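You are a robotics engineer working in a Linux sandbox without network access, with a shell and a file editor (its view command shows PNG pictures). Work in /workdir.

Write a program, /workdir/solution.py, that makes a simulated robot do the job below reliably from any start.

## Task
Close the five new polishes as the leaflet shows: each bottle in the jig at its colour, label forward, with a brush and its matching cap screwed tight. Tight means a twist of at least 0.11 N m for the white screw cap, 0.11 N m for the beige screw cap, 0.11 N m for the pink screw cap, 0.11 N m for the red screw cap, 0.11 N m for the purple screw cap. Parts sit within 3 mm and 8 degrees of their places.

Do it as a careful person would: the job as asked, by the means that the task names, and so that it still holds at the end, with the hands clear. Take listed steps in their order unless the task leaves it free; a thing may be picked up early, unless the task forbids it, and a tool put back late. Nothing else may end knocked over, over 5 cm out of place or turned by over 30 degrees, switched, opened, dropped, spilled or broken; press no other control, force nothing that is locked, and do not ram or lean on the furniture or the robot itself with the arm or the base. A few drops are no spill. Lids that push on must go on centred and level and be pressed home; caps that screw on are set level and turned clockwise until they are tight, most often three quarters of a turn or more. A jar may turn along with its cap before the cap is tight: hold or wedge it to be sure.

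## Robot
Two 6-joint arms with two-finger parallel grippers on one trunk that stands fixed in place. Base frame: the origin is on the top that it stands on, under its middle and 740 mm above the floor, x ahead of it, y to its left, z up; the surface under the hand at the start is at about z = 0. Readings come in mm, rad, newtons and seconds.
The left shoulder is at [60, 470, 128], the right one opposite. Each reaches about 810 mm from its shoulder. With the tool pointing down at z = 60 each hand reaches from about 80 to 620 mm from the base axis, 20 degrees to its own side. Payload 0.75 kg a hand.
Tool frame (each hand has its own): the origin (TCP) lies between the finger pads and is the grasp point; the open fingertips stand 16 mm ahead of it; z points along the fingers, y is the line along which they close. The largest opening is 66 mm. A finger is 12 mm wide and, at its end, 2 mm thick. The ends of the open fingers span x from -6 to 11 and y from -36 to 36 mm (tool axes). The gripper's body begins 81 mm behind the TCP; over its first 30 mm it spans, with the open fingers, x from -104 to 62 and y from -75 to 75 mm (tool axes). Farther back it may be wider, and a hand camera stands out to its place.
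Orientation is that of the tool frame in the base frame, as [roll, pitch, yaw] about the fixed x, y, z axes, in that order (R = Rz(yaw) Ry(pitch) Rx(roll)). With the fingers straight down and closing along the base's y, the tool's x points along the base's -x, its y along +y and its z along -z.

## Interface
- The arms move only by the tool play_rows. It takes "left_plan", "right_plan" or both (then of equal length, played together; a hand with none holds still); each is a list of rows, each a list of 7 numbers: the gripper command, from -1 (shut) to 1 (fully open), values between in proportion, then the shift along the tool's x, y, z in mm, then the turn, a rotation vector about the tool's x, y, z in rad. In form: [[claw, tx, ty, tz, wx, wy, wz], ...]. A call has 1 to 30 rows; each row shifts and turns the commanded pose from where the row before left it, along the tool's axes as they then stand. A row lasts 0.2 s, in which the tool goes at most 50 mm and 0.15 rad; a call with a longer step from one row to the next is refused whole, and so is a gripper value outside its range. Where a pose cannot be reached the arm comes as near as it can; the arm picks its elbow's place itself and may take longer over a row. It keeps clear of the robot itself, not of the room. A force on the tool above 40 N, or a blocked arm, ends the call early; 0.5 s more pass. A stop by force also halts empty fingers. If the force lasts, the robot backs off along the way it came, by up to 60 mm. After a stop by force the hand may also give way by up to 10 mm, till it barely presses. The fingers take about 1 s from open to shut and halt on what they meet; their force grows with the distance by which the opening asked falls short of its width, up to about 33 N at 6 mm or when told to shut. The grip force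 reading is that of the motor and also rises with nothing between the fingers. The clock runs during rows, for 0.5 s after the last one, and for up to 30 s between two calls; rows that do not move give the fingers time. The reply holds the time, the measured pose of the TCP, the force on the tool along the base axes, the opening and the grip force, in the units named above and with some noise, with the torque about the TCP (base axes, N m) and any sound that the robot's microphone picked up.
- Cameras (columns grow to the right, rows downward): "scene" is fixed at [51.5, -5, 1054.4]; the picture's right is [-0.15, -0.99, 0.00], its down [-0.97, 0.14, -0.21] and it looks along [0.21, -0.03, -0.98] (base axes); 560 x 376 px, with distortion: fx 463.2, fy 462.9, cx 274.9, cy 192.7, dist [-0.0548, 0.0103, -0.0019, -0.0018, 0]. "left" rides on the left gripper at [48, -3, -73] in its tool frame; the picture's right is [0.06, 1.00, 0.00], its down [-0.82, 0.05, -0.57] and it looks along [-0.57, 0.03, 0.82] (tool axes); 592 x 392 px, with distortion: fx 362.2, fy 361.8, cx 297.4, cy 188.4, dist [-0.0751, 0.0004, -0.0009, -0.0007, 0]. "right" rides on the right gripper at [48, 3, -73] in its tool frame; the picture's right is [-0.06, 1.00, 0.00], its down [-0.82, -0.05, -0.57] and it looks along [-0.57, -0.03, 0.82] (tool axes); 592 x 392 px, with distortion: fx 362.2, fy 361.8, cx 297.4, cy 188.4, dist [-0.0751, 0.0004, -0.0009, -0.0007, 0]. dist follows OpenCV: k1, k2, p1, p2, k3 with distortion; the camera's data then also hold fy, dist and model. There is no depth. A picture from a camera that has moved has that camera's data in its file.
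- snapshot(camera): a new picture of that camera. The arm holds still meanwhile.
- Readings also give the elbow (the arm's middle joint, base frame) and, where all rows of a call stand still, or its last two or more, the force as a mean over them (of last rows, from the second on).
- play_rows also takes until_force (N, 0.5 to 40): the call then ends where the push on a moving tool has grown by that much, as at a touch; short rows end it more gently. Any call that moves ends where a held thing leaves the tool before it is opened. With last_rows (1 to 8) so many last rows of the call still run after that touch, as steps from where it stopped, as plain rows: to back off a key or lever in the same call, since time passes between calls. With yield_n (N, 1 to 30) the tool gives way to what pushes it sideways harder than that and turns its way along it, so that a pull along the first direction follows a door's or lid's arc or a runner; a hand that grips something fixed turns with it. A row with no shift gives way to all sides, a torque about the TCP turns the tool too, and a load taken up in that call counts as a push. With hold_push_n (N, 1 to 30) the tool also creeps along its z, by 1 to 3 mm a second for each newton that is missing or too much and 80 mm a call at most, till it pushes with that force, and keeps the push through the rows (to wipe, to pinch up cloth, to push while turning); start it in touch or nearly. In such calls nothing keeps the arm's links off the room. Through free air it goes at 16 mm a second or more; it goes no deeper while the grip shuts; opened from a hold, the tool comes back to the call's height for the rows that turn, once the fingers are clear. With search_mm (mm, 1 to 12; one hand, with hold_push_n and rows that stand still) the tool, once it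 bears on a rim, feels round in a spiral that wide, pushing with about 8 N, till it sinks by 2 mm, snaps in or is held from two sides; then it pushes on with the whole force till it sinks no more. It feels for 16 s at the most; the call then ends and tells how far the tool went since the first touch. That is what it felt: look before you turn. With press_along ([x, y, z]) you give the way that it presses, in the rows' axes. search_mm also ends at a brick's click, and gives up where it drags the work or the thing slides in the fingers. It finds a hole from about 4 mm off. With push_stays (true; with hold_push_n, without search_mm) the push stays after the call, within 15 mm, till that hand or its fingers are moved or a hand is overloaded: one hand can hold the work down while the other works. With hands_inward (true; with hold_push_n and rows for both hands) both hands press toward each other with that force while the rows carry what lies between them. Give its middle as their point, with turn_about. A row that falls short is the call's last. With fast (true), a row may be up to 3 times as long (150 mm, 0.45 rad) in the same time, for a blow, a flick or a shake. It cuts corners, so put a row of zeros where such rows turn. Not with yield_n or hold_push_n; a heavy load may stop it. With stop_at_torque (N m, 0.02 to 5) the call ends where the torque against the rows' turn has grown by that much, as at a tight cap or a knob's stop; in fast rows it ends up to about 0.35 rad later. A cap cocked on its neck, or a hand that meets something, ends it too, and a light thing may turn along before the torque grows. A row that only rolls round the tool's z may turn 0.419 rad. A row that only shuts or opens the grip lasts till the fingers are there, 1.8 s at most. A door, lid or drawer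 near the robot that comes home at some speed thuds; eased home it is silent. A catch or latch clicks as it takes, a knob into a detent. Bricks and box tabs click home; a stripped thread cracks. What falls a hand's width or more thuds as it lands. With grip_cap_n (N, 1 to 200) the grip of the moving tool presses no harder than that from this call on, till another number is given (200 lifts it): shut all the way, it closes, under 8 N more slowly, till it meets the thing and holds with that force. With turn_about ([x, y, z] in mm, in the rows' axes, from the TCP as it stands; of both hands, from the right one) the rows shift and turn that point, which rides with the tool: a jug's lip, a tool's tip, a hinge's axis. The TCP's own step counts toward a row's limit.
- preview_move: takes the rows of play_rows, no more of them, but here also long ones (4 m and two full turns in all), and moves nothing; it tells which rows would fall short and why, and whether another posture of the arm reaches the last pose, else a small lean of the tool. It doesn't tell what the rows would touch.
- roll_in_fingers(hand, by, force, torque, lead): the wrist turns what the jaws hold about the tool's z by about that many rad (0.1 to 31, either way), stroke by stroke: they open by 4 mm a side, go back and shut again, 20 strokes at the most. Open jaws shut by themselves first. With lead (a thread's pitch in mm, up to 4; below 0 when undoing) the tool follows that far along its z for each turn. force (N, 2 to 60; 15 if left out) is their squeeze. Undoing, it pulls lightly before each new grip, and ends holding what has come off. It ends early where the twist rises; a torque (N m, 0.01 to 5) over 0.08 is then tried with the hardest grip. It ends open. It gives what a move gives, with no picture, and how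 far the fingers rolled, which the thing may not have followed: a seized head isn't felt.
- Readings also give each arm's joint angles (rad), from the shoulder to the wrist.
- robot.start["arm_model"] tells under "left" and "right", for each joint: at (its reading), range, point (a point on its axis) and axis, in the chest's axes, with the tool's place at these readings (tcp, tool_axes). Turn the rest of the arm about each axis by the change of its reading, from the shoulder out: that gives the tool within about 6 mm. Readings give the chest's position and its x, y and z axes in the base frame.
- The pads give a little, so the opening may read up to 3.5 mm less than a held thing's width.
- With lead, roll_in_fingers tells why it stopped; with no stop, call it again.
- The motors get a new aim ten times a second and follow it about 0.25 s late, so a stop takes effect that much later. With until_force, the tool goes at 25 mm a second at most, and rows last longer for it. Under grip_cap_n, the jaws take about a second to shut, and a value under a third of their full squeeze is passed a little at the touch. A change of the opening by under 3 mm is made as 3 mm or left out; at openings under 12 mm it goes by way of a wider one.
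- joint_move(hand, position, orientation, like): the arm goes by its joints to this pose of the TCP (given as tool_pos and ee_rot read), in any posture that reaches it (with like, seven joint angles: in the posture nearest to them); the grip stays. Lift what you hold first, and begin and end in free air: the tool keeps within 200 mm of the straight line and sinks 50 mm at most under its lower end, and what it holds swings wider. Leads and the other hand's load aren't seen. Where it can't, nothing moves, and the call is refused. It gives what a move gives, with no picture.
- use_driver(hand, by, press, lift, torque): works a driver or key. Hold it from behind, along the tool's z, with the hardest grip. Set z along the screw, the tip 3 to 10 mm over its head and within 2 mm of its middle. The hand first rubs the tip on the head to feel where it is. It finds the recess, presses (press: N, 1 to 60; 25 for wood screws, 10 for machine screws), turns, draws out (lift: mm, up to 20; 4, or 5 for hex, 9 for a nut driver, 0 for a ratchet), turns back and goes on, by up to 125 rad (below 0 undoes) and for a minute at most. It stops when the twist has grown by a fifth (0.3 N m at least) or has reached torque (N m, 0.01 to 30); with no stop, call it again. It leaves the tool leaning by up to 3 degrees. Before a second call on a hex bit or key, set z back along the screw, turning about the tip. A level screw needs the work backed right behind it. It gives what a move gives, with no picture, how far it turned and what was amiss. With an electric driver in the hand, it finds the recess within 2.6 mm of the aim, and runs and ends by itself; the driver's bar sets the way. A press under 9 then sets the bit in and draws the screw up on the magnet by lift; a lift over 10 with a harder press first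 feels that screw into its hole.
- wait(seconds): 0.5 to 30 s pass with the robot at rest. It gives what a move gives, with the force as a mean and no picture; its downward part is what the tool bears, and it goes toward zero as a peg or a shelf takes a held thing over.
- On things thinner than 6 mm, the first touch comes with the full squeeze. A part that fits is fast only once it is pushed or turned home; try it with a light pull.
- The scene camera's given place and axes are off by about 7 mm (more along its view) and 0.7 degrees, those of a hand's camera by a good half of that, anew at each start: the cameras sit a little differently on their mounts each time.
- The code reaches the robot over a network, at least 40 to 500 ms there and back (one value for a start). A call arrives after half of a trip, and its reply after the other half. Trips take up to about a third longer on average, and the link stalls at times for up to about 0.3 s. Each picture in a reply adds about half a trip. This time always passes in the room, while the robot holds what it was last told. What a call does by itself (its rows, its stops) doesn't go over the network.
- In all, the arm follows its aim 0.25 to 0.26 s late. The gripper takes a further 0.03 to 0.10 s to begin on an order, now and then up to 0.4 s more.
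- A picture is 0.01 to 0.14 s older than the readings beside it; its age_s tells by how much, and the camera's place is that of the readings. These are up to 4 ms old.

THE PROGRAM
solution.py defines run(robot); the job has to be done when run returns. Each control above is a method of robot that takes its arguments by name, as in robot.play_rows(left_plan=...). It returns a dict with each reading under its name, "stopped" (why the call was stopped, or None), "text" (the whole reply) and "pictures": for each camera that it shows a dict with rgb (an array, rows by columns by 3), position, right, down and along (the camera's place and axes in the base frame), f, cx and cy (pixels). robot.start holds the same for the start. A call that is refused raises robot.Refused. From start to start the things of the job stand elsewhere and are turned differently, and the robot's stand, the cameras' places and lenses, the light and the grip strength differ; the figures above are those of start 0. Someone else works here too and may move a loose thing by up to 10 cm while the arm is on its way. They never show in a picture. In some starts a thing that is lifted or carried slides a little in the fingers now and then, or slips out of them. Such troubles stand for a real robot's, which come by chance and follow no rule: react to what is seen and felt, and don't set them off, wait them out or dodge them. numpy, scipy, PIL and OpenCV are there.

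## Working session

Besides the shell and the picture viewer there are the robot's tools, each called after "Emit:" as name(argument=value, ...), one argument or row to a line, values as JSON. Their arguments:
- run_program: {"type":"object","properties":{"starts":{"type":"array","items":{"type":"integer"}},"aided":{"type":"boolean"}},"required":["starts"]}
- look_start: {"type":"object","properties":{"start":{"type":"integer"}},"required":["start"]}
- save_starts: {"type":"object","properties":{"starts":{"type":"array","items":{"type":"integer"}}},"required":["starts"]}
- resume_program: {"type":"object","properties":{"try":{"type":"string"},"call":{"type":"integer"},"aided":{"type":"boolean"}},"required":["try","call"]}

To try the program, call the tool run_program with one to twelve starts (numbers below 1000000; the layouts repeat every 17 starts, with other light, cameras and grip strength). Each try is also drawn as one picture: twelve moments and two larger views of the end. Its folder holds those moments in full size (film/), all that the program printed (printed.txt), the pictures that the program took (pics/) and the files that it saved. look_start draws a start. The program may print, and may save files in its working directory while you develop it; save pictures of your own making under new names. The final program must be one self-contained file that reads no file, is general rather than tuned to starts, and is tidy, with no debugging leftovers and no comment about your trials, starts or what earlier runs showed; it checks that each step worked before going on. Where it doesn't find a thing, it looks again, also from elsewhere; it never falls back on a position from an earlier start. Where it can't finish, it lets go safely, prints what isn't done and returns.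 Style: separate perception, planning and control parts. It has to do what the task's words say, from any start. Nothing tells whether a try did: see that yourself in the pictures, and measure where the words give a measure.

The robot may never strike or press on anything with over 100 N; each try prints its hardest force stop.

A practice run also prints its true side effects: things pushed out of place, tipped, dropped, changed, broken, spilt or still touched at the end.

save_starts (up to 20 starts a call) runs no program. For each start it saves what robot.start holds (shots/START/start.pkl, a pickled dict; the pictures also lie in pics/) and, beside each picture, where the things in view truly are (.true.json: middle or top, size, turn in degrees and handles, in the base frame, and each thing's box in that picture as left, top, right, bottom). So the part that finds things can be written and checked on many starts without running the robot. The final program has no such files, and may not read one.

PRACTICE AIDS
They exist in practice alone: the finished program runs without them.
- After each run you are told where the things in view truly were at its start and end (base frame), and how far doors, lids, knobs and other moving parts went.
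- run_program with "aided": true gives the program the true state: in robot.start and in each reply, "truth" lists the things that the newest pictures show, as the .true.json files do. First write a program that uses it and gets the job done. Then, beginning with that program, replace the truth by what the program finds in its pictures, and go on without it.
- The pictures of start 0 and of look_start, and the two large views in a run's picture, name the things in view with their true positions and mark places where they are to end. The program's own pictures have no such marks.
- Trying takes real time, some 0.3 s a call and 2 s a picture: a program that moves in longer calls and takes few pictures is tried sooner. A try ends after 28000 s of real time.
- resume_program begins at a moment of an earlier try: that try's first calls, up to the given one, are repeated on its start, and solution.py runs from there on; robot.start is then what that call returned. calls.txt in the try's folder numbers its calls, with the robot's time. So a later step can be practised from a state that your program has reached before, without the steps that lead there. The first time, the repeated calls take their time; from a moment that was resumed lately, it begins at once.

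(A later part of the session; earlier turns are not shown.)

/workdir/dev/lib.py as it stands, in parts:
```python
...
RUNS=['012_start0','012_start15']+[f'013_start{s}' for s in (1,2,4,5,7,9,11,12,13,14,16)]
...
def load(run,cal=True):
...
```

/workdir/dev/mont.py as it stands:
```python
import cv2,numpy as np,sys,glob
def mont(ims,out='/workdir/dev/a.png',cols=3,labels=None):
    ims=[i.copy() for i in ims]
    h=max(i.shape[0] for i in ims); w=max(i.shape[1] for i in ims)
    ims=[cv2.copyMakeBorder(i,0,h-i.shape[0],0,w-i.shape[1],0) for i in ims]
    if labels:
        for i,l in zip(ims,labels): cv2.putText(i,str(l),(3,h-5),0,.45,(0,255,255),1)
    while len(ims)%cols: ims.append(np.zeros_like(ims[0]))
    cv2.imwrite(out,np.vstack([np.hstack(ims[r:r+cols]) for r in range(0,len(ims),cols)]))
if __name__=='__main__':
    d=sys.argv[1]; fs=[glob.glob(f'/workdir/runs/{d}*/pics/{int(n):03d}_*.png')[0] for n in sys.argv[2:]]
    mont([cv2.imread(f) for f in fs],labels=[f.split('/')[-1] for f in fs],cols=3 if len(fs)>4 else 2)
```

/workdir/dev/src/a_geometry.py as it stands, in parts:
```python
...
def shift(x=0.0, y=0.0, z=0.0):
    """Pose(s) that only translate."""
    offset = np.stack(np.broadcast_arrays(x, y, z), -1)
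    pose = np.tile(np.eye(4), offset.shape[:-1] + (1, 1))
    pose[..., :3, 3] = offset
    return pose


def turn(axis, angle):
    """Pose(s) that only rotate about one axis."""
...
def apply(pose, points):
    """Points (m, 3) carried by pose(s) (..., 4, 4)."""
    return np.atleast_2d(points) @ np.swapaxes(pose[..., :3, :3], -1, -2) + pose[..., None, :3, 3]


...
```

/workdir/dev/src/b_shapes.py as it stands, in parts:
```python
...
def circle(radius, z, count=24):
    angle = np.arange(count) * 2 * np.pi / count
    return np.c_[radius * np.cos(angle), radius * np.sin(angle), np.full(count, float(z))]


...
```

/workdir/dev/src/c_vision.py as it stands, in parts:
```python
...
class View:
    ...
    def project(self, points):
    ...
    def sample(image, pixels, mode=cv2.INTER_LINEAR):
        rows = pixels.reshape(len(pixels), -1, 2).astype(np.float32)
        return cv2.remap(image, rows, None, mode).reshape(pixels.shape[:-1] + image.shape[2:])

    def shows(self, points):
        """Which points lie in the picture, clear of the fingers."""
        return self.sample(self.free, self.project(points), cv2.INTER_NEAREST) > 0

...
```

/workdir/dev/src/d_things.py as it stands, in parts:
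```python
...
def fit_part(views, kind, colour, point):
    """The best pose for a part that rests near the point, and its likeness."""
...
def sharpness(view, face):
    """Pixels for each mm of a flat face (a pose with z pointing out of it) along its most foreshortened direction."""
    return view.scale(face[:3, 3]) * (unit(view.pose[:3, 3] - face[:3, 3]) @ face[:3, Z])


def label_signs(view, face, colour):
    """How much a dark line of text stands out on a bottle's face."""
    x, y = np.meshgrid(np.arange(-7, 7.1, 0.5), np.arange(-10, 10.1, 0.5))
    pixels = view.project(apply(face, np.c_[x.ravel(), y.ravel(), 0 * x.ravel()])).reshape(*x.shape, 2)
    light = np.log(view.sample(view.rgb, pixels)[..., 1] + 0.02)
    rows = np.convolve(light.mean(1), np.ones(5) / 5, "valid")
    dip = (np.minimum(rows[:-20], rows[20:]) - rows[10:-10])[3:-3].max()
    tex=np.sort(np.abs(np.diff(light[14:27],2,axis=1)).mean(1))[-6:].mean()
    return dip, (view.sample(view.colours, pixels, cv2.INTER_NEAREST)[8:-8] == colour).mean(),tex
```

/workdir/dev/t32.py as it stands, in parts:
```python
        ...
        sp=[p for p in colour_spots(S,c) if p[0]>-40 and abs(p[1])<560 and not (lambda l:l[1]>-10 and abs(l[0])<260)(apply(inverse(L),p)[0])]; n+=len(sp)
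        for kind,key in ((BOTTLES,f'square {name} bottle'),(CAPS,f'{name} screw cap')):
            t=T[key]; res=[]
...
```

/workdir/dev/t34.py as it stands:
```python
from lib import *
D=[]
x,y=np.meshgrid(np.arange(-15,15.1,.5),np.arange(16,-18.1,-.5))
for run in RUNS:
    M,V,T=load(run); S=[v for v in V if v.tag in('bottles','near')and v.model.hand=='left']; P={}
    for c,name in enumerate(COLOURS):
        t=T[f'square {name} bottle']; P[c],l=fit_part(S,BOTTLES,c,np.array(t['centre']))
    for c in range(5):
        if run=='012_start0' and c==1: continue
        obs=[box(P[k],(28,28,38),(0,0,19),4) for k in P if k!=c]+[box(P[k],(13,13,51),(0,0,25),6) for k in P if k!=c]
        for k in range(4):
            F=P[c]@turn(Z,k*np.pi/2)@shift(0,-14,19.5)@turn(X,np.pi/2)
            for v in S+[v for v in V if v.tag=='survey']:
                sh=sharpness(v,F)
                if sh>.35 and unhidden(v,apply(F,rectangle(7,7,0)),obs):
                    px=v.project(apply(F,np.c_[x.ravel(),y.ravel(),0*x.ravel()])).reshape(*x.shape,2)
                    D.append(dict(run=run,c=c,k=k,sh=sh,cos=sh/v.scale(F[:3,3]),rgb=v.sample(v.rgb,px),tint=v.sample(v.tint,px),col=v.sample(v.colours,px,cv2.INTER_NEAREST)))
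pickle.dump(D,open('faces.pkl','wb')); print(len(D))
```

View /workdir/dev/a.png

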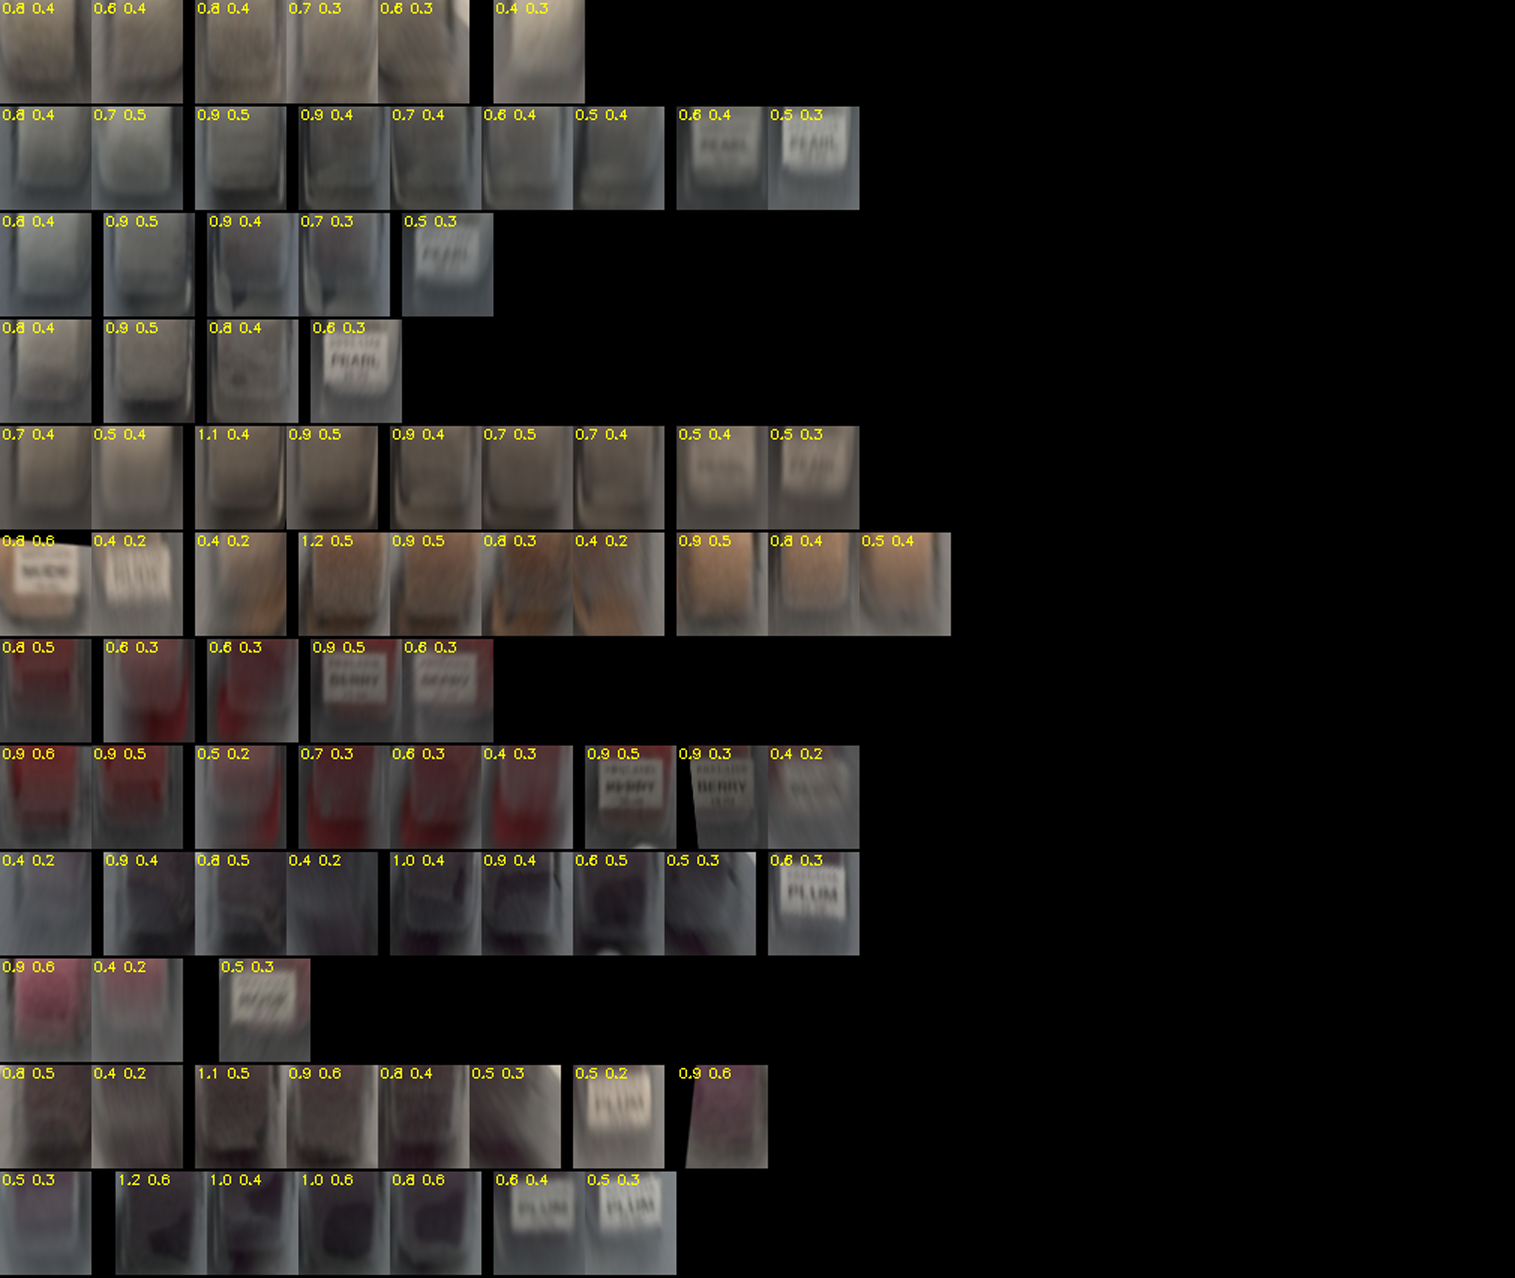

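```bash
cd /workdir/dev; cat > t36.py <<'E'
from lib import *
D=pickle.load(open('faces.pkl','rb'))
x,y=np.meshgrid(np.arange(-12,12.1,.5),np.arange(10,-11.1,-.5))
def band(im): return cv2.GaussianBlur(im,(0,0),1.2)-cv2.GaussianBlur(im,(0,0),5)
X0,Y0=np.meshgrid(np.arange(-15,15.1,.5),np.arange(16,-18.1,-.5))
L=((abs(X0)<10.4)&(abs(Y0)<8.5))*1.-.8*((abs(X0)<7.5)&(abs(Y0)<1.8))-.2*((abs(X0)<8)&(abs(Y0-5.7)<1.1))-.2*((abs(X0)<4)&(abs(Y0+5.5)<1.1))
Tm=band(cv2.GaussianBlur(L.astype(np.float32),(0,0),1))[12:55,6:55]
for d in D:
    im=band(np.log(d['rgb'][...,1]+.02)); r=cv2.matchTemplate(im,Tm,cv2.TM_CCOEFF_NORMED)[4:20,2:11]; d['s']=r.max(); d['at']=np.unravel_index(r.argmax(),r.shape)
    r2=cv2.matchTemplate(im,Tm[10:31,6:43],cv2.TM_CCOEFF_NORMED)[14:30,8:17]; d['s2']=(r+r2).max()/2
for lo,hi in((.35,.5),(.5,.7),(.7,2)):
  for key in('s','s2'): print(lo,key,np.histogram([d[key] for d in D if lo<d['sh']<hi],np.arange(0,1.01,.05))[0])
print(np.median([d['at'] for d in D if d['s']>.7],0))
S=sorted([d for d in D if d['sh']>.45],key=lambda d:-d['s2']); n=sum(d['s2']>.62 for d in S); ims=[]
for d in S[n-6:n+42]:
    im=(np.clip(d['rgb'][...,::-1]/np.percentile(d['rgb'],95),0,1)*255).astype(np.uint8).copy(); im=cv2.resize(im,None,fx=1.6,fy=1.6); cv2.putText(im,f"{d['s2']:.2f} {d['sh']:.1f}",(1,10),0,.35,(0,255,255)); ims.append(im)
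mont(ims,cols=12)
E
python t36.py
```

```text
0.35 s [ 1  3  6  9 16 11 17 11 10 12  4  1  7  8 13  3  2  0  0  0]
0.35 s2 [ 1  6 10  9 12 13 14 10  6  7  4  6  5  9 14  7  1  0  0  0]
0.5 s [ 0  1  1  4  7 12 15 15 10  8 13  2  3 12  7 11  8  0  0  0]
0.5 s2 [ 0  1  1  3  3 14 17 11 12 14  6  0  5  6 16 10  7  3  0  0]
0.7 s [ 2  4  7 13 21 22 27 23 18 22 10  4  2  1  5  5 14  2  0  0]
0.7 s2 [ 2  1  5  9 14 15 33 27 31 14  9  9  2  5  2  5 16  3  0  0]
[1. 4.]
```

View /workdir/dev/a.png

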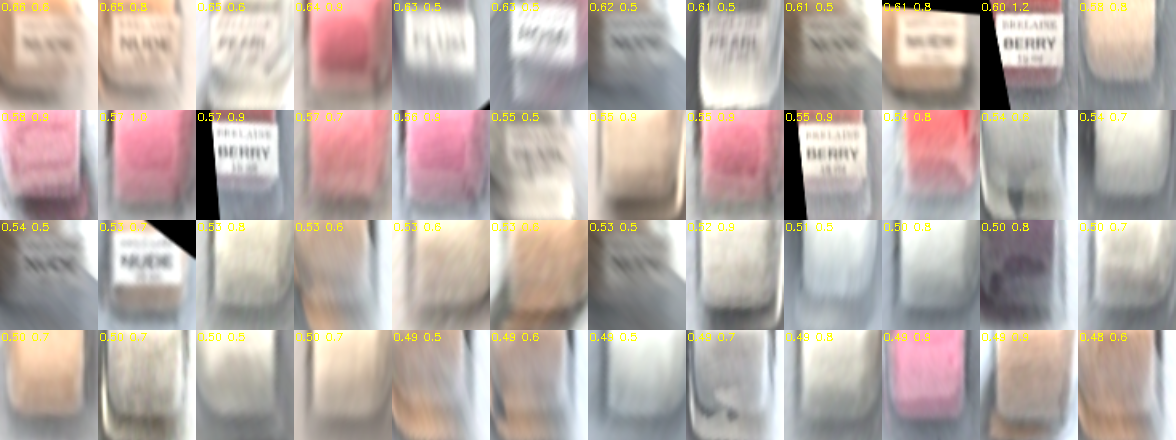

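```bash
cd /workdir/dev; sed -i 's/shift(0,-14,19.5)/shift(0,-14,23.5)/; s/if sh>.35 and unhidden/if sh>.35 and v.shows(apply(F,rectangle(13,12,0))).all() and unhidden/' t34.py; python t34.py; sed -i "s/\[...,1\]+.02/[...,0]+.02/; s/\[4:20,2:11\]/[6:19,2:11]/; s/\[14:30,8:17\]/[16:29,8:17]/; s/>.62 for/>.6 for/; s/n-6:n+42/n-12:n+24/" t36.py; python t36.py
```

```text
419
0.35 s [ 3  5  7  9 10 15 15  3 10  7  1  4  3 10  9  5  1  0  0  0]
0.35 s2 [ 2  5 14  8 13  9  9  7  4  5  5  3  6  7 13  5  3  0  0  0]
0.5 s [ 0  3  3  4 14 14 11 15  4  4  1  5  5 10  9 11  4  1  0  0]
0.5 s2 [ 1  0  3  9  6  4 20 15  5  6  1  1  4  6 20 11  5  1  0  0]
0.7 s [ 9  5 10 11 22 15 19 37 23  4  1  1  1  1  5  9  7  1  0  0]
0.7 s2 [ 3  4  7  7 12 15 26 27 31 17  5  2  0  2  2  6 13  2  0  0]
[7. 4.]
```

View /workdir/dev/a.png

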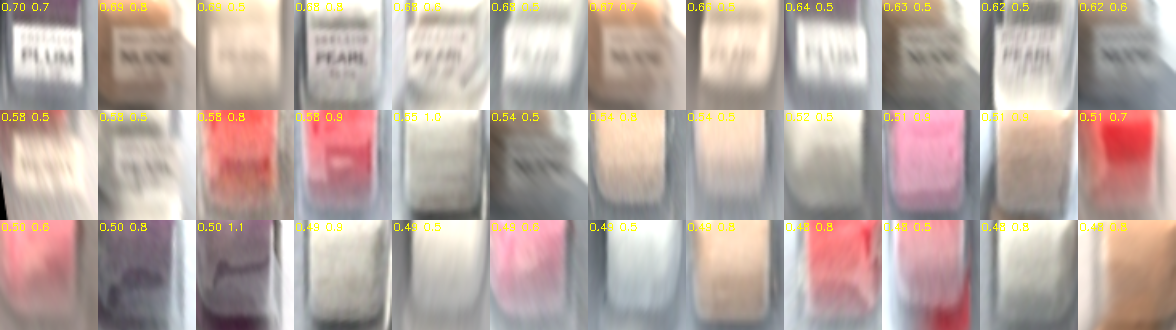

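```bash
cd /workdir/dev; python - <<'E'
p='src/d_things.py'; s=open(p).read()
a=s.index("def label_signs(")
s=s[:a]+'''def label_evidence(view, face):
    """Above zero where a bottle's face shows a bright label with a dark line of text, below zero where it is blank."""
    def detail(image):
        return cv2.GaussianBlur(image, (0, 0), 1.2) - cv2.GaussianBlur(image, (0, 0), 5)

    x, y = np.meshgrid(np.arange(-15, 15.1, 0.5), np.arange(16, -18.1, -0.5))
    label = sum(shade * ((np.abs(x) < half_x) & (np.abs(y - row) < half_y))
                for shade, half_x, half_y, row in ((1, 10.4, 8.5, 0), (-0.8, 7.5, 1.8, 0), (-0.2, 8, 1.1, 5.7), (-0.2, 4, 1.1, -5.5)))
    label = detail(cv2.GaussianBlur(label.astype(np.float32), (0, 0), 1))
    pixels = view.project(apply(face, np.c_[x.ravel(), y.ravel(), 0 * x.ravel()])).reshape(*x.shape, 2)
    seen = detail(np.log(view.sample(view.rgb, pixels)[..., 0] + 0.02))
    match = sum(cv2.matchTemplate(seen[top - 6:bottom + 6, left - 4:right + 4], label[top:bottom, left:right], cv2.TM_CCOEFF_NORMED)
                for top, bottom, left, right in ((12, 55, 6, 55), (22, 43, 12, 49))).max() / 2
    return np.clip((match - 0.57) / 0.1, -1.6, 1.6) * np.clip((sharpness(view, face) - 0.4) / 0.3, 0, 1)


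def mouth_evidence(view, face):
    """Above zero where a cap's end shows a dark hole, below zero where it is closed."""
    def light(radii):
        points = apply(face, np.vstack([circle(radius, 0) for radius in radii]))
        return np.median(np.log(view.sample(view.rgb, view.project(points)).sum(1) + 0.03))

    return light((8.3, 9)) - light((1.5, 3, 4.5))
'''
open(p,'w').write(s)
E
cat > t37.py <<'E'
from lib import *
R=[]; ims=[]
x,y=np.meshgrid(np.arange(-15,15.1,.5),np.arange(15,-15.1,-.5))
for run in RUNS:
    M,V,T=load(run); S=[v for v in V if v.model.hand=='right']
    for c,name in enumerate(COLOURS):
        t=T[f'{name} screw cap']; P,l=fit_part(S,CAPS,c,np.array(t['centre'])); e=(P@CAPS.middle)[:3,3]-t['centre']
        if np.linalg.norm(e)>2.5 or l<.9: print('pose',run,name,e,l)
        for k,F in enumerate((P@turn(X,np.pi),P@shift(z=32))):
            for v in S:
                sh=sharpness(v,F)
                if sh>.25 and v.shows(apply(F,circle(11,0))).all():
                    m=mouth_evidence(v,F); R.append((RUNS.index(run),c,k,sh,m,t['tilt']))
                    im=v.sample(v.rgb,v.project(apply(F,np.c_[x.ravel(),y.ravel(),0*x.ravel()])).reshape(*x.shape,2)); ims.append(im)
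R=np.array(R); pickle.dump((R,ims),open('ends.pkl','wb'))
for lo,hi in((.25,.4),(.4,.6),(.6,3)):
    for c in range(5): print(lo,c,np.histogram(np.clip(R[(R[:,1]==c)&(R[:,3]>lo)&(R[:,3]<hi),4],-.29,1.19),np.arange(-.3,1.21,.1))[0])
out=[]
for i in np.argsort(R[:,4]):
    if R[i,3]>.4 and .08<R[i,4]<.4:
        im=cv2.resize((np.clip(ims[i][...,::-1]/np.percentile(ims[i],95),0,1)*255).astype(np.uint8),None,fx=1.5,fy=1.5); cv2.putText(im,f"{R[i,4]:.2f} {R[i,3]:.1f}",(1,10),0,.35,(0,255,255)); out.append(im)
mont(out[:48],cols=12)
E
python t37.py
```

```text
pose 013_start9 white [ 3.13 -1.96 -0.62] 0.9707488265430203
pose 013_start9 pink [ 2.8  -0.32  0.55] 1.125843002166954
0.25 0 [0 1 0 4 1 0 0 1 0 0 0 0 0 0 0]
0.25 1 [0 0 0 2 0 0 2 0 0 1 1 1 0 0 0]
0.25 2 [0 0 1 1 0 2 0 1 1 0 1 0 0 0 0]
0.25 3 [1 0 1 3 1 1 0 0 0 0 1 0 0 0 0]
0.25 4 [0 0 0 6 2 0 0 0 1 1 0 0 0 0 0]
0.4 0 [0 0 0 0 0 1 1 1 1 1 0 0 0 0 0]
0.4 1 [0 0 0 4 0 0 2 1 1 0 1 1 0 0 2]
0.4 2 [0 0 0 1 0 0 1 0 0 0 1 0 1 0 2]
0.4 3 [0 0 0 2 0 0 0 0 0 0 1 1 0 0 0]
0.4 4 [0 0 4 5 2 0 0 2 0 1 0 0 1 0 0]
0.6 0 [0 0 2 5 0 0 1 1 0 0 0 1 0 0 0]
0.6 1 [0 0 2 7 0 0 0 0 0 1 0 0 1 3 0]
0.6 2 [0 0 0 3 1 0 0 1 0 1 0 0 0 0 3]
0.6 3 [0 0 4 5 0 0 0 0 0 0 1 0 0 0 5]
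0.6 4 [0 0 8 8 1 0 0 0 0 0 1 0 1 0 2]
```

View /workdir/dev/a.png

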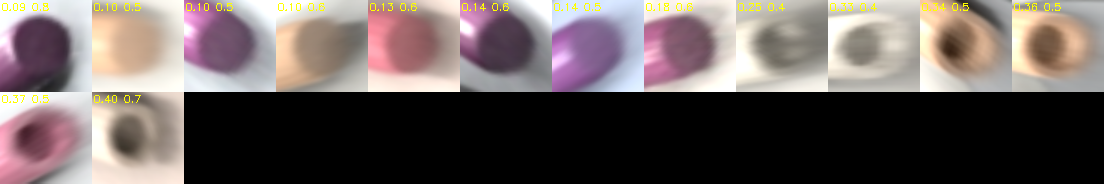

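```bash
cd /workdir/dev; cat ctl1.py e3.py e4.py; ls ../runs/012_start0 ../runs/012_start0/pics | head -20; head -5 ../runs/012_start0/calls.txt | cut -c1-200; df -h /workdir | tail -1; du -sh ../runs; rm jigfits.pkl
```

```text
SLACK=np.array([.0022,.010,.006,.002,.002,.002]); STIR=np.array([.001,.005,.0025,.003,.004,.004])
def ik_any(h,T):
    global LIM
    old=LIM; LIM=LIM+[-.3,.3]
    try: return ik(h,T)
    finally: LIM=old
class Arm:
    def __init__(s,b,h,cal):
        s.b=b; s.h=h; s.dq=np.array(cal[0]); s.grip=1.; s.aim=s.q.copy()
    @property
    def q(s):
        q=ik_any(s.h,pose_of(s.b.last,s.h)); j=joints(s.b.last,s.h)
        return q if q is not None and np.abs(q-j).max()<.02 else j
    @property
    def pose(s): return fk(s.h,s.q+s.dq)
    def solve(s,T):
        q=ik(s.h,T)
        if q is None: raise ValueError(f'unreachable {T[:3,3]} {T[:3,2]}')
        return q-s.dq
    def run(s,Q,hold=0,free=True,**k):
        prev=s.q; start=prev; aims=[s.aim]; lag=np.clip(s.aim-prev,-SLACK,SLACK) if free else s.aim-prev
        for q in Q:
            d=q-prev; go=np.abs(d)>STIR; lag=np.where(go,np.sign(d)*SLACK,lag); aims.append(q+lag); prev=np.where(go,q,prev)
        P=[fk(s.h,a) for a in aims]; s.b.grip[s.h]=s.grip
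        r=s.b.play(s.h,P,hold,**k); s.aim=aims[-1]
        if r['stopped']: s.aim=s.q
        elif free: s.aim=s.q+np.clip(s.aim-s.q,-SLACK,SLACK)
        return r
    def go(s,T,step=30,ang=.11,**k):
        A=s.pose; qa=s.q; qb=s.solve(T)
        Rs=[fk(s.h,qa+(qb-qa)*t)[:3,:3] for t in np.linspace(0,1,21)]
        turn=max(Rot.from_matrix(a.T@b).magnitude() for a,b in zip(Rs,Rs[1:]))*20
        n=int(max(1,np.ceil(np.linalg.norm(T[:3,3]-A[:3,3])/step),np.ceil(turn/ang)))
        Q=[s.solve(frame(fk(s.h,qa+(qb-qa)*t+s.dq)[:3,:3],A[:3,3]*(1-t)+T[:3,3]*t)) for t in np.linspace(0,1,n+1)[1:]]
        return s.run(Q,**k)
    def err(s,T):
        M=s.pose; return np.r_[M[:3,3]-T[:3,3],Rot.from_matrix(M[:3,:3]@T[:3,:3].T).as_rotvec(degrees=True)]
    def settle(s,T,tol=.5,n=8,ztol=2):
        out=[]; s.go(T,hold=3)
        for i in range(n):
            e=s.err(T); out.append((round(float(np.linalg.norm(e[:2])),1),round(float(e[2]),1)))
            if np.linalg.norm(e[:2])<tol and abs(e[2])<ztol: break
            U=T.copy(); U[:2,3]+=.25*e[:2]
            if abs(e[2])<ztol: U[2,3]+=e[2]
            s.go(U,hold=2)
        say('settle',out,e[3:])
    def jaw(s,w,**k):
        s.grip=float(np.clip(w/33-1,-1,1)); r=s.b.jaw(s.h,s.grip,**k); r=s.b.call('wait',seconds=.5)
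        say('jaw',w,r[s.h+'_opening'],r[s.h+'_grasp_force']); return r
    def status(s,tag,T=None):
        r=s.b.last; say(tag,'pos',s.pose[:3,3],'err',s.err(T) if T is not None else '','F',r[s.h+'_force'],'M',r[s.h+'_moment'],'op',r[s.h+'_opening'],r['stopped'],[l for l in r['text'].split('\n') if not l.startswith(('left','right','t:','chest'))])
OUT=open('out.txt','w')
def say(*a): print(f'[{len(LOG)}]',*a,file=OUT,flush=True)
def up(T,d): U=T.copy(); U[2,3]+=d; return U
def show(b,name,near=None):
    b.snap('scene')
    for t in b.truth(name) if 'truth' not in LOG[-1][2] else [t for t in LOG[-1][2]['truth'] if name in t['name']]:
        if near is None or np.linalg.norm(np.array(t['centre'][:2])-near[:2])<30: say('  truth',t['name'],t['centre'],t['yaw'],t['tilt'])
def run(robot):
    b=Bot(robot); L=Arm(b,'left',CAL['0']['left']); R=Arm(b,'right',CAL['0']['right'])
    try:
        c=np.array([185,-128,11.]); a=np.array([-.94,-.34,0])
        G=tool(c-a*5,20,-38); G[:3,3]-=G[:3,2]*12
        R.go(up(R.pose,50)); R.go(up(G,100)); b.snap('right'); R.jaw(40); R.settle(up(G,30)); b.snap('right'); R.settle(G,ztol=1.2); b.snap('right'); b.snap('scene')
        R.jaw(0); R.status('gripped',G); b.snap('right')
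        cap=frame(np.c_[np.cross([0,0,1],-a),[0,0,1],-a],c); hold=np.linalg.inv(R.pose)@cap
        R.go(up(G,100),step=12,hold=1); b.snap('right'); show(b,'beige screw')
        P=tool([0,0,0],30,52); P[:3,3]=np.array([306.5,54.3,61+16.])-P[:3,:3]@hold[:3,3]
        R.go(up(P,60)); b.snap('right'); R.settle(up(P,16)); b.snap('right'); show(b,'beige screw')
        for dz in (12,9,6,3,0,-2,-4,-6,-8,-10):
            R.go(up(P,dz),step=4,hold=2); R.status(f'down {dz}',up(P,dz))
            if dz%3==0: b.snap('right')
            if R.err(up(P,dz))[2]>3.5: break
        show(b,'beige screw'); R.go(R.pose)
        R.jaw(36); R.status('released'); b.snap('right'); show(b,'beige screw'); R.go(up(P,60),step=12); b.snap('right'); show(b,'beige screw')
        R.go(tool([280,-330,200],20))
        z=[t for t in LOG[-2][2]['truth'] if 'beige screw' in t['name']][0]['centre'][2] if 0 else None
        b.snap('scene'); z=[t for t in LOG[-1][2]['truth'] if 'beige screw' in t['name']][0]['centre'][2]
        S=tool([306.5,54.3,z+16-2],50); L.go(up(S,60)); L.jaw(38); b.snap('left'); L.settle(up(S,25)); b.snap('left'); L.settle(S); b.snap('left')
        L.jaw(0); L.status('gripped',S); b.snap('left'); say(b.last['text'])
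        for i in range(16):
            r=b.call('play_rows',left_plan=[[-1,0,0,.1,0,0,.2]]*1+[[-1,0,0,0,0,0,0]]*2); L.status(f'turn {i} {L.q[5]:.2f}',S)
            if i%4==3: show(b,'beige screw')
            if abs(r['left_moment'][2])>.2 or L.q[5]>2.7: break
        b.snap('left')
    finally: save()
def run(robot):
    b=Bot(robot); b.call('wait',seconds=.5); L=Arm(b,'left',CAL['0']['left']); b.grip['left']=38/33-1; L.grip=38/33-1
    def tr():
        b.snap('scene'); return [(t['name'][:9],t['centre'],t['yaw'],t['tilt']) for t in LOG[-1][2]['truth'] if 'beige' in t['name'] or 'jig' in t['name']]
    def turn(n,a,w=38,lead=0,**k):
        r=b.call('play_rows',left_plan=[[w/33-1,0,0,lead*a/6.283,0,0,a]]*n+[[w/33-1,0,0,0,0,0,0]]*(0 if k else 2),**k)
        say(f't {r["t"]} q5 {L.q[5]:.3f}',L.pose[:3,3],'F',r['left_force'],'M',r['left_moment'],r['left_opening'],r['stopped']); return r
    try:
        b.snap('scene'); say([t for t in LOG[-1][2]['truth'] if 'beige screw' in t['name']])
        turn(3,-.3); 
        for s in range(2):
            L.jaw(0); r=turn(28,.2,0,lead=3,hold_push_n=3,stop_at_torque=.15); say(tr())
            L.aim=L.q; L.jaw(32); turn(14,-.4,32)
        L.jaw(0)
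        for i in range(8): turn(1,.15,0,lead=3)
        say(tr())
        for i in range(40):
            turn(1,.03,0,lead=3)
            if i%4==3: say(tr())
    finally: save()
../runs/012_start0:
calls.txt
film
film.png
log.pkl
out.txt
pics
printed.txt
solution.py

../runs/012_start0/pics:
000_left.json
000_left.png
000_right.json
000_right.png
000_scene.json
000_scene.png
004_scene.json
004_scene.png
006_left.json
1 3.3 s play_rows
2 6.1 s play_rows
3 6.3 s snapshot
4 8.2 s play_rows
5 8.5 s snapshot
/dev/vda        252G  2.7G   79G   4% /
1.1G	../runs
```

```bash
cd /workdir/runs; ls 012_start0/pics | head -14 | tr '\n' ' '; for r in 009_start0 010_start0; do echo == $r; cut -c1-190 $r/out.txt | head -24; done; python - <<'E'
import pickle
L=pickle.load(open('/workdir/runs/012_start0/log.pkl','rb'))
print([(i,n) for i,(n,k,r) in enumerate(L[:8])]); print(L[1][2]['text']); print(L[1][2].keys()); print(L[5][2].keys(), {k:v for k,v in L[5][2]['pictures']['left'].items() if k!='rgb'})
E
```

```text
000_left.json 000_left.png 000_right.json 000_right.png 000_scene.json 000_scene.png 004_scene.json 004_scene.png 006_left.json 006_left.png 008_left.json 008_left.png 011_left.json 011_left.png == 009_start0
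[2] dict_keys(['stopped', 'text', 't', 'left_tool_pos', 'left_ee_rot', 'left_force', 'left_mean force', 'left_moment', 'left_opening', 'left_grasp_force', 'left_joint angles', 'left_elbow', 
[4] roll 0 0.80 t 548.1 pos [306.15  53.13  76.61] err  F [2.2, -2.6, 0.2] M [0.01, 0.07, 0.02] op 66.0 the twist at the wrist rose to the torque asked for ['fingers rolled: 1.152', 'strokes
[4] {'stopped': 'the twist at the wrist rose to the torque asked for', 't': 548.1, 'fingers rolled': 1.152, 'strokes': 4, 'pictures': {}}
[5]   truth square beige bottle [307.0, 54.0, 36.0] -90.0 0
[5]   truth beige screw cap [307.0, 54.0, 65.0] -175.0 0
[6]   truth capping jig [300.0, 0.0, 12.0] -90.0 0
[8] roll 1 1.31 t 564.7 pos [305.54  53.05  76.17] err  F [-1.6, 1.8, -0.3] M [-0.17, -0.14, 0.0] op 32.7 the twist at the wrist rose to the torque asked for ['fingers rolled: 0.454', 'strok
[8] {'stopped': 'the twist at the wrist rose to the torque asked for', 't': 564.7, 'fingers rolled': 0.454, 'strokes': 2, 'pictures': {}}
[9]   truth square beige bottle [306.0, 54.0, 36.0] -89.0 0
[9]   truth beige screw cap [306.0, 54.0, 65.0] -175.0 0
[10]   truth capping jig [300.0, 0.0, 12.0] -90.0 0
[12] roll 2 1.52 t 579.0 pos [304.63  52.79  76.62] err  F [0.0, 0.7, -0.7] M [-0.11, -0.12, -0.01] op 33.0 the twist at the wrist rose to the torque asked for ['fingers rolled: 0.07', 'stro
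[12] {'stopped': 'the twist at the wrist rose to the torque asked for', 't': 579.0, 'fingers rolled': 0.07, 'strokes': 2, 'pictures': {}}
[13]   truth square beige bottle [306.0, 54.0, 36.0] -91.0 0
[13]   truth beige screw cap [306.0, 54.0, 65.0] -176.0 0
[14]   truth capping jig [300.0, 0.0, 12.0] -90.0 0
== 010_start0
[3] [{'name': 'beige screw cap', 'centre': [307.0, 55.0, 71.0], 'size': [22.0, 22.0, 32.0], 'yaw': -156.0, 'tilt': 0, 'foot_top_z': [55.0, 87.0]}]
[4] t 351.4 q5 -2.772 [306.68  54.42  82.24] F [3.1, -3.2, -1.5] M [-0.03, 0.05, 0.01] 38.1 None
[6] jaw 0 20.4 33.2
[7] t 360.5 q5 2.822 [306.83  53.54  79.34] F [0.0, 0.7, 9.1] M [0.25, 0.1, -0.03] 20.4 None
[8] [('capping j', [300.0, 0.0, 12.0], -90.0, 0), ('square be', [307.0, 53.0, 35.0], -90.0, 0), ('beige scr', [307.0, 53.0, 68.0], -116.0, 0)]
[10] jaw 32 32.4 0.0
[11] t 367.3 q5 -2.770 [306.05  52.7   73.54] F [-1.1, 3.4, 0.6] M [-0.04, -0.01, 0.0] 32.4 None
[13] jaw 0 20.4 33.0
[14] t 376.1 q5 2.819 [306.63  53.28  70.36] F [0.2, 2.1, 6.5] M [0.26, 0.24, 0.02] 20.4 None
[15] [('capping j', [300.0, 0.0, 12.0], -90.0, 0), ('square be', [306.0, 54.0, 36.0], -91.0, 1), ('beige scr', [306.0, 53.0, 66.0], -81.0, 1)]
[17] jaw 32 32.4 0.1
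[18] t 382.9 q5 -2.769 [304.95  51.98  65.51] F [0.5, 0.1, 1.1] M [0.09, 0.04, -0.02] 32.4 None
[20] jaw 0 20.7 33.2
[21] t 386.7 q5 -2.629 [305.16  52.07  65.23] F [-1.1, 4.0, 2.1] M [-0.08, -0.01, 0.02] 20.7 None
[22] t 388.1 q5 -2.476 [305.06  52.07  65.22] F [-2.4, 4.0, 2.2] M [-0.16, -0.07, 0.02] 20.7 None
[23] t 389.5 q5 -2.325 [304.85  52.08  65.11] F [-3.0, 3.5, 1.4] M [-0.11, -0.06, 0.02] 20.7 None
[24] t 390.9 q5 -2.174 [304.65  51.99  65.  ] F [1.6, -1.9, 5.5] M [0.26, 0.16, -0.03] 20.7 None
[25] t 392.2 q5 -2.023 [304.75  52.1   65.08] F [-3.3, 4.6, 1.9] M [-0.08, -0.05, 0.05] 20.7 None
[26] t 393.6 q5 -1.878 [304.55  52.2   64.98] F [-2.6, 1.7, 3.8] M [0.08, 0.06, 0.02] 20.7 None
[27] t 395.0 q5 -1.726 [304.37  52.41  64.88] F [-1.5, 1.9, 4.7] M [0.11, 0.07, 0.03] 20.7 None
[28] t 396.3 q5 -1.578 [304.28  52.61  64.69] F [-0.1, 2.1, 5.5] M [0.19, 0.13, 0.02] 20.7 None
[29] [('capping j', [300.0, 0.0, 12.0], -90.0, 0), ('square be', [306.0, 54.0, 36.0], -90.0, 1), ('beige scr', [306.0, 54.0, 65.0], -149.0, 1)]
[30] t 398.1 q5 -1.550 [304.08  52.62  64.79] F [0.2, 1.1, 5.8] M [0.27, 0.22, 0.03] 20.7 None
[31] t 399.5 q5 -1.520 [304.08  52.62  64.78] F [0.3, 0.3, 7.3] M [0.33, 0.27, -0.01] 20.7 None
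[(0, 'start'), (1, 'play_rows'), (2, 'play_rows'), (3, 'snapshot'), (4, 'play_rows'), (5, 'snapshot'), (6, 'play_rows'), (7, 'snapshot')]
t: 3.3
left_tool_pos: [267.6, 447.4, 220.5]
left_ee_rot: [-3.129, 0.002, -3.141]
left_force: [4.7, -1.0, 3.2]
left_mean force: [3.43, -0.59, 2.54]
left_moment: [0.08, 0.18, -0.02]
left_opening: 66.0
left_grasp_force: 0.1
left_joint angles: [0.096, -0.499, 0.0, 2.07, 0.012, 1.569, 0.096]
left_elbow: [-31.2, 479.0, 420.1]
right_tool_pos: [359.2, -211.7, 217.7]
right_ee_rot: [-3.134, -0.012, -3.135]
right_force: [0.0, 0.1, -1.1]
right_mean force: [-0.43, -0.55, -0.9]
right_moment: [-0.01, -0.06, -0.01]
right_opening: 66.0
right_grasp_force: 0.0
right_joint angles: [0.71, 0.131, 0.0, 1.442, 0.002, 1.585, 0.703]
right_elbow: [133.9, -405.8, 418.0]
left joints allow a turn about the tool's z of: [3.142, -2.967]
chest position: [-0.1, -0.3, 128.1]
chest axes: [[1.0, 0.0, 0.0], [0.0, 1.0, 0.0], [0.0, 0.0, 1.0]]
dict_keys(['stopped', 'text', 't', 'left_tool_pos', 'left_ee_rot', 'left_force', 'left_mean force', 'left_moment', 'left_opening', 'left_grasp_force', 'left_joint angles', 'left_elbow', 'right_tool_pos', 'right_ee_rot', 'right_force', 'right_mean force', 'right_moment', 'right_opening', 'right_grasp_force', 'right_joint angles', 'right_elbow', "left joints allow a turn about the tool's z of", 'chest position', 'chest axes', 'truth', 'pictures'])
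dict_keys(['stopped', 'text', 'taken', 'truth', 'pictures', 'tag']) {'position': array([259.8, 396.9, 289.7]), 'right': array([0.0165, 0.9997, 0.0168]), 'down': array([ 0.9397, -0.0212,  0.3413]), 'along': array([ 0.3416,  0.0101, -0.9398]), 'f': 362.2, 'cx': 297.4, 'cy': 188.4, 'fy': 361.8, 'dist': array([-0.0751,  0.0004, -0.0009, -0.0007,  0.    ]), 'model': 'radial', 'age_s': 0.038}
```

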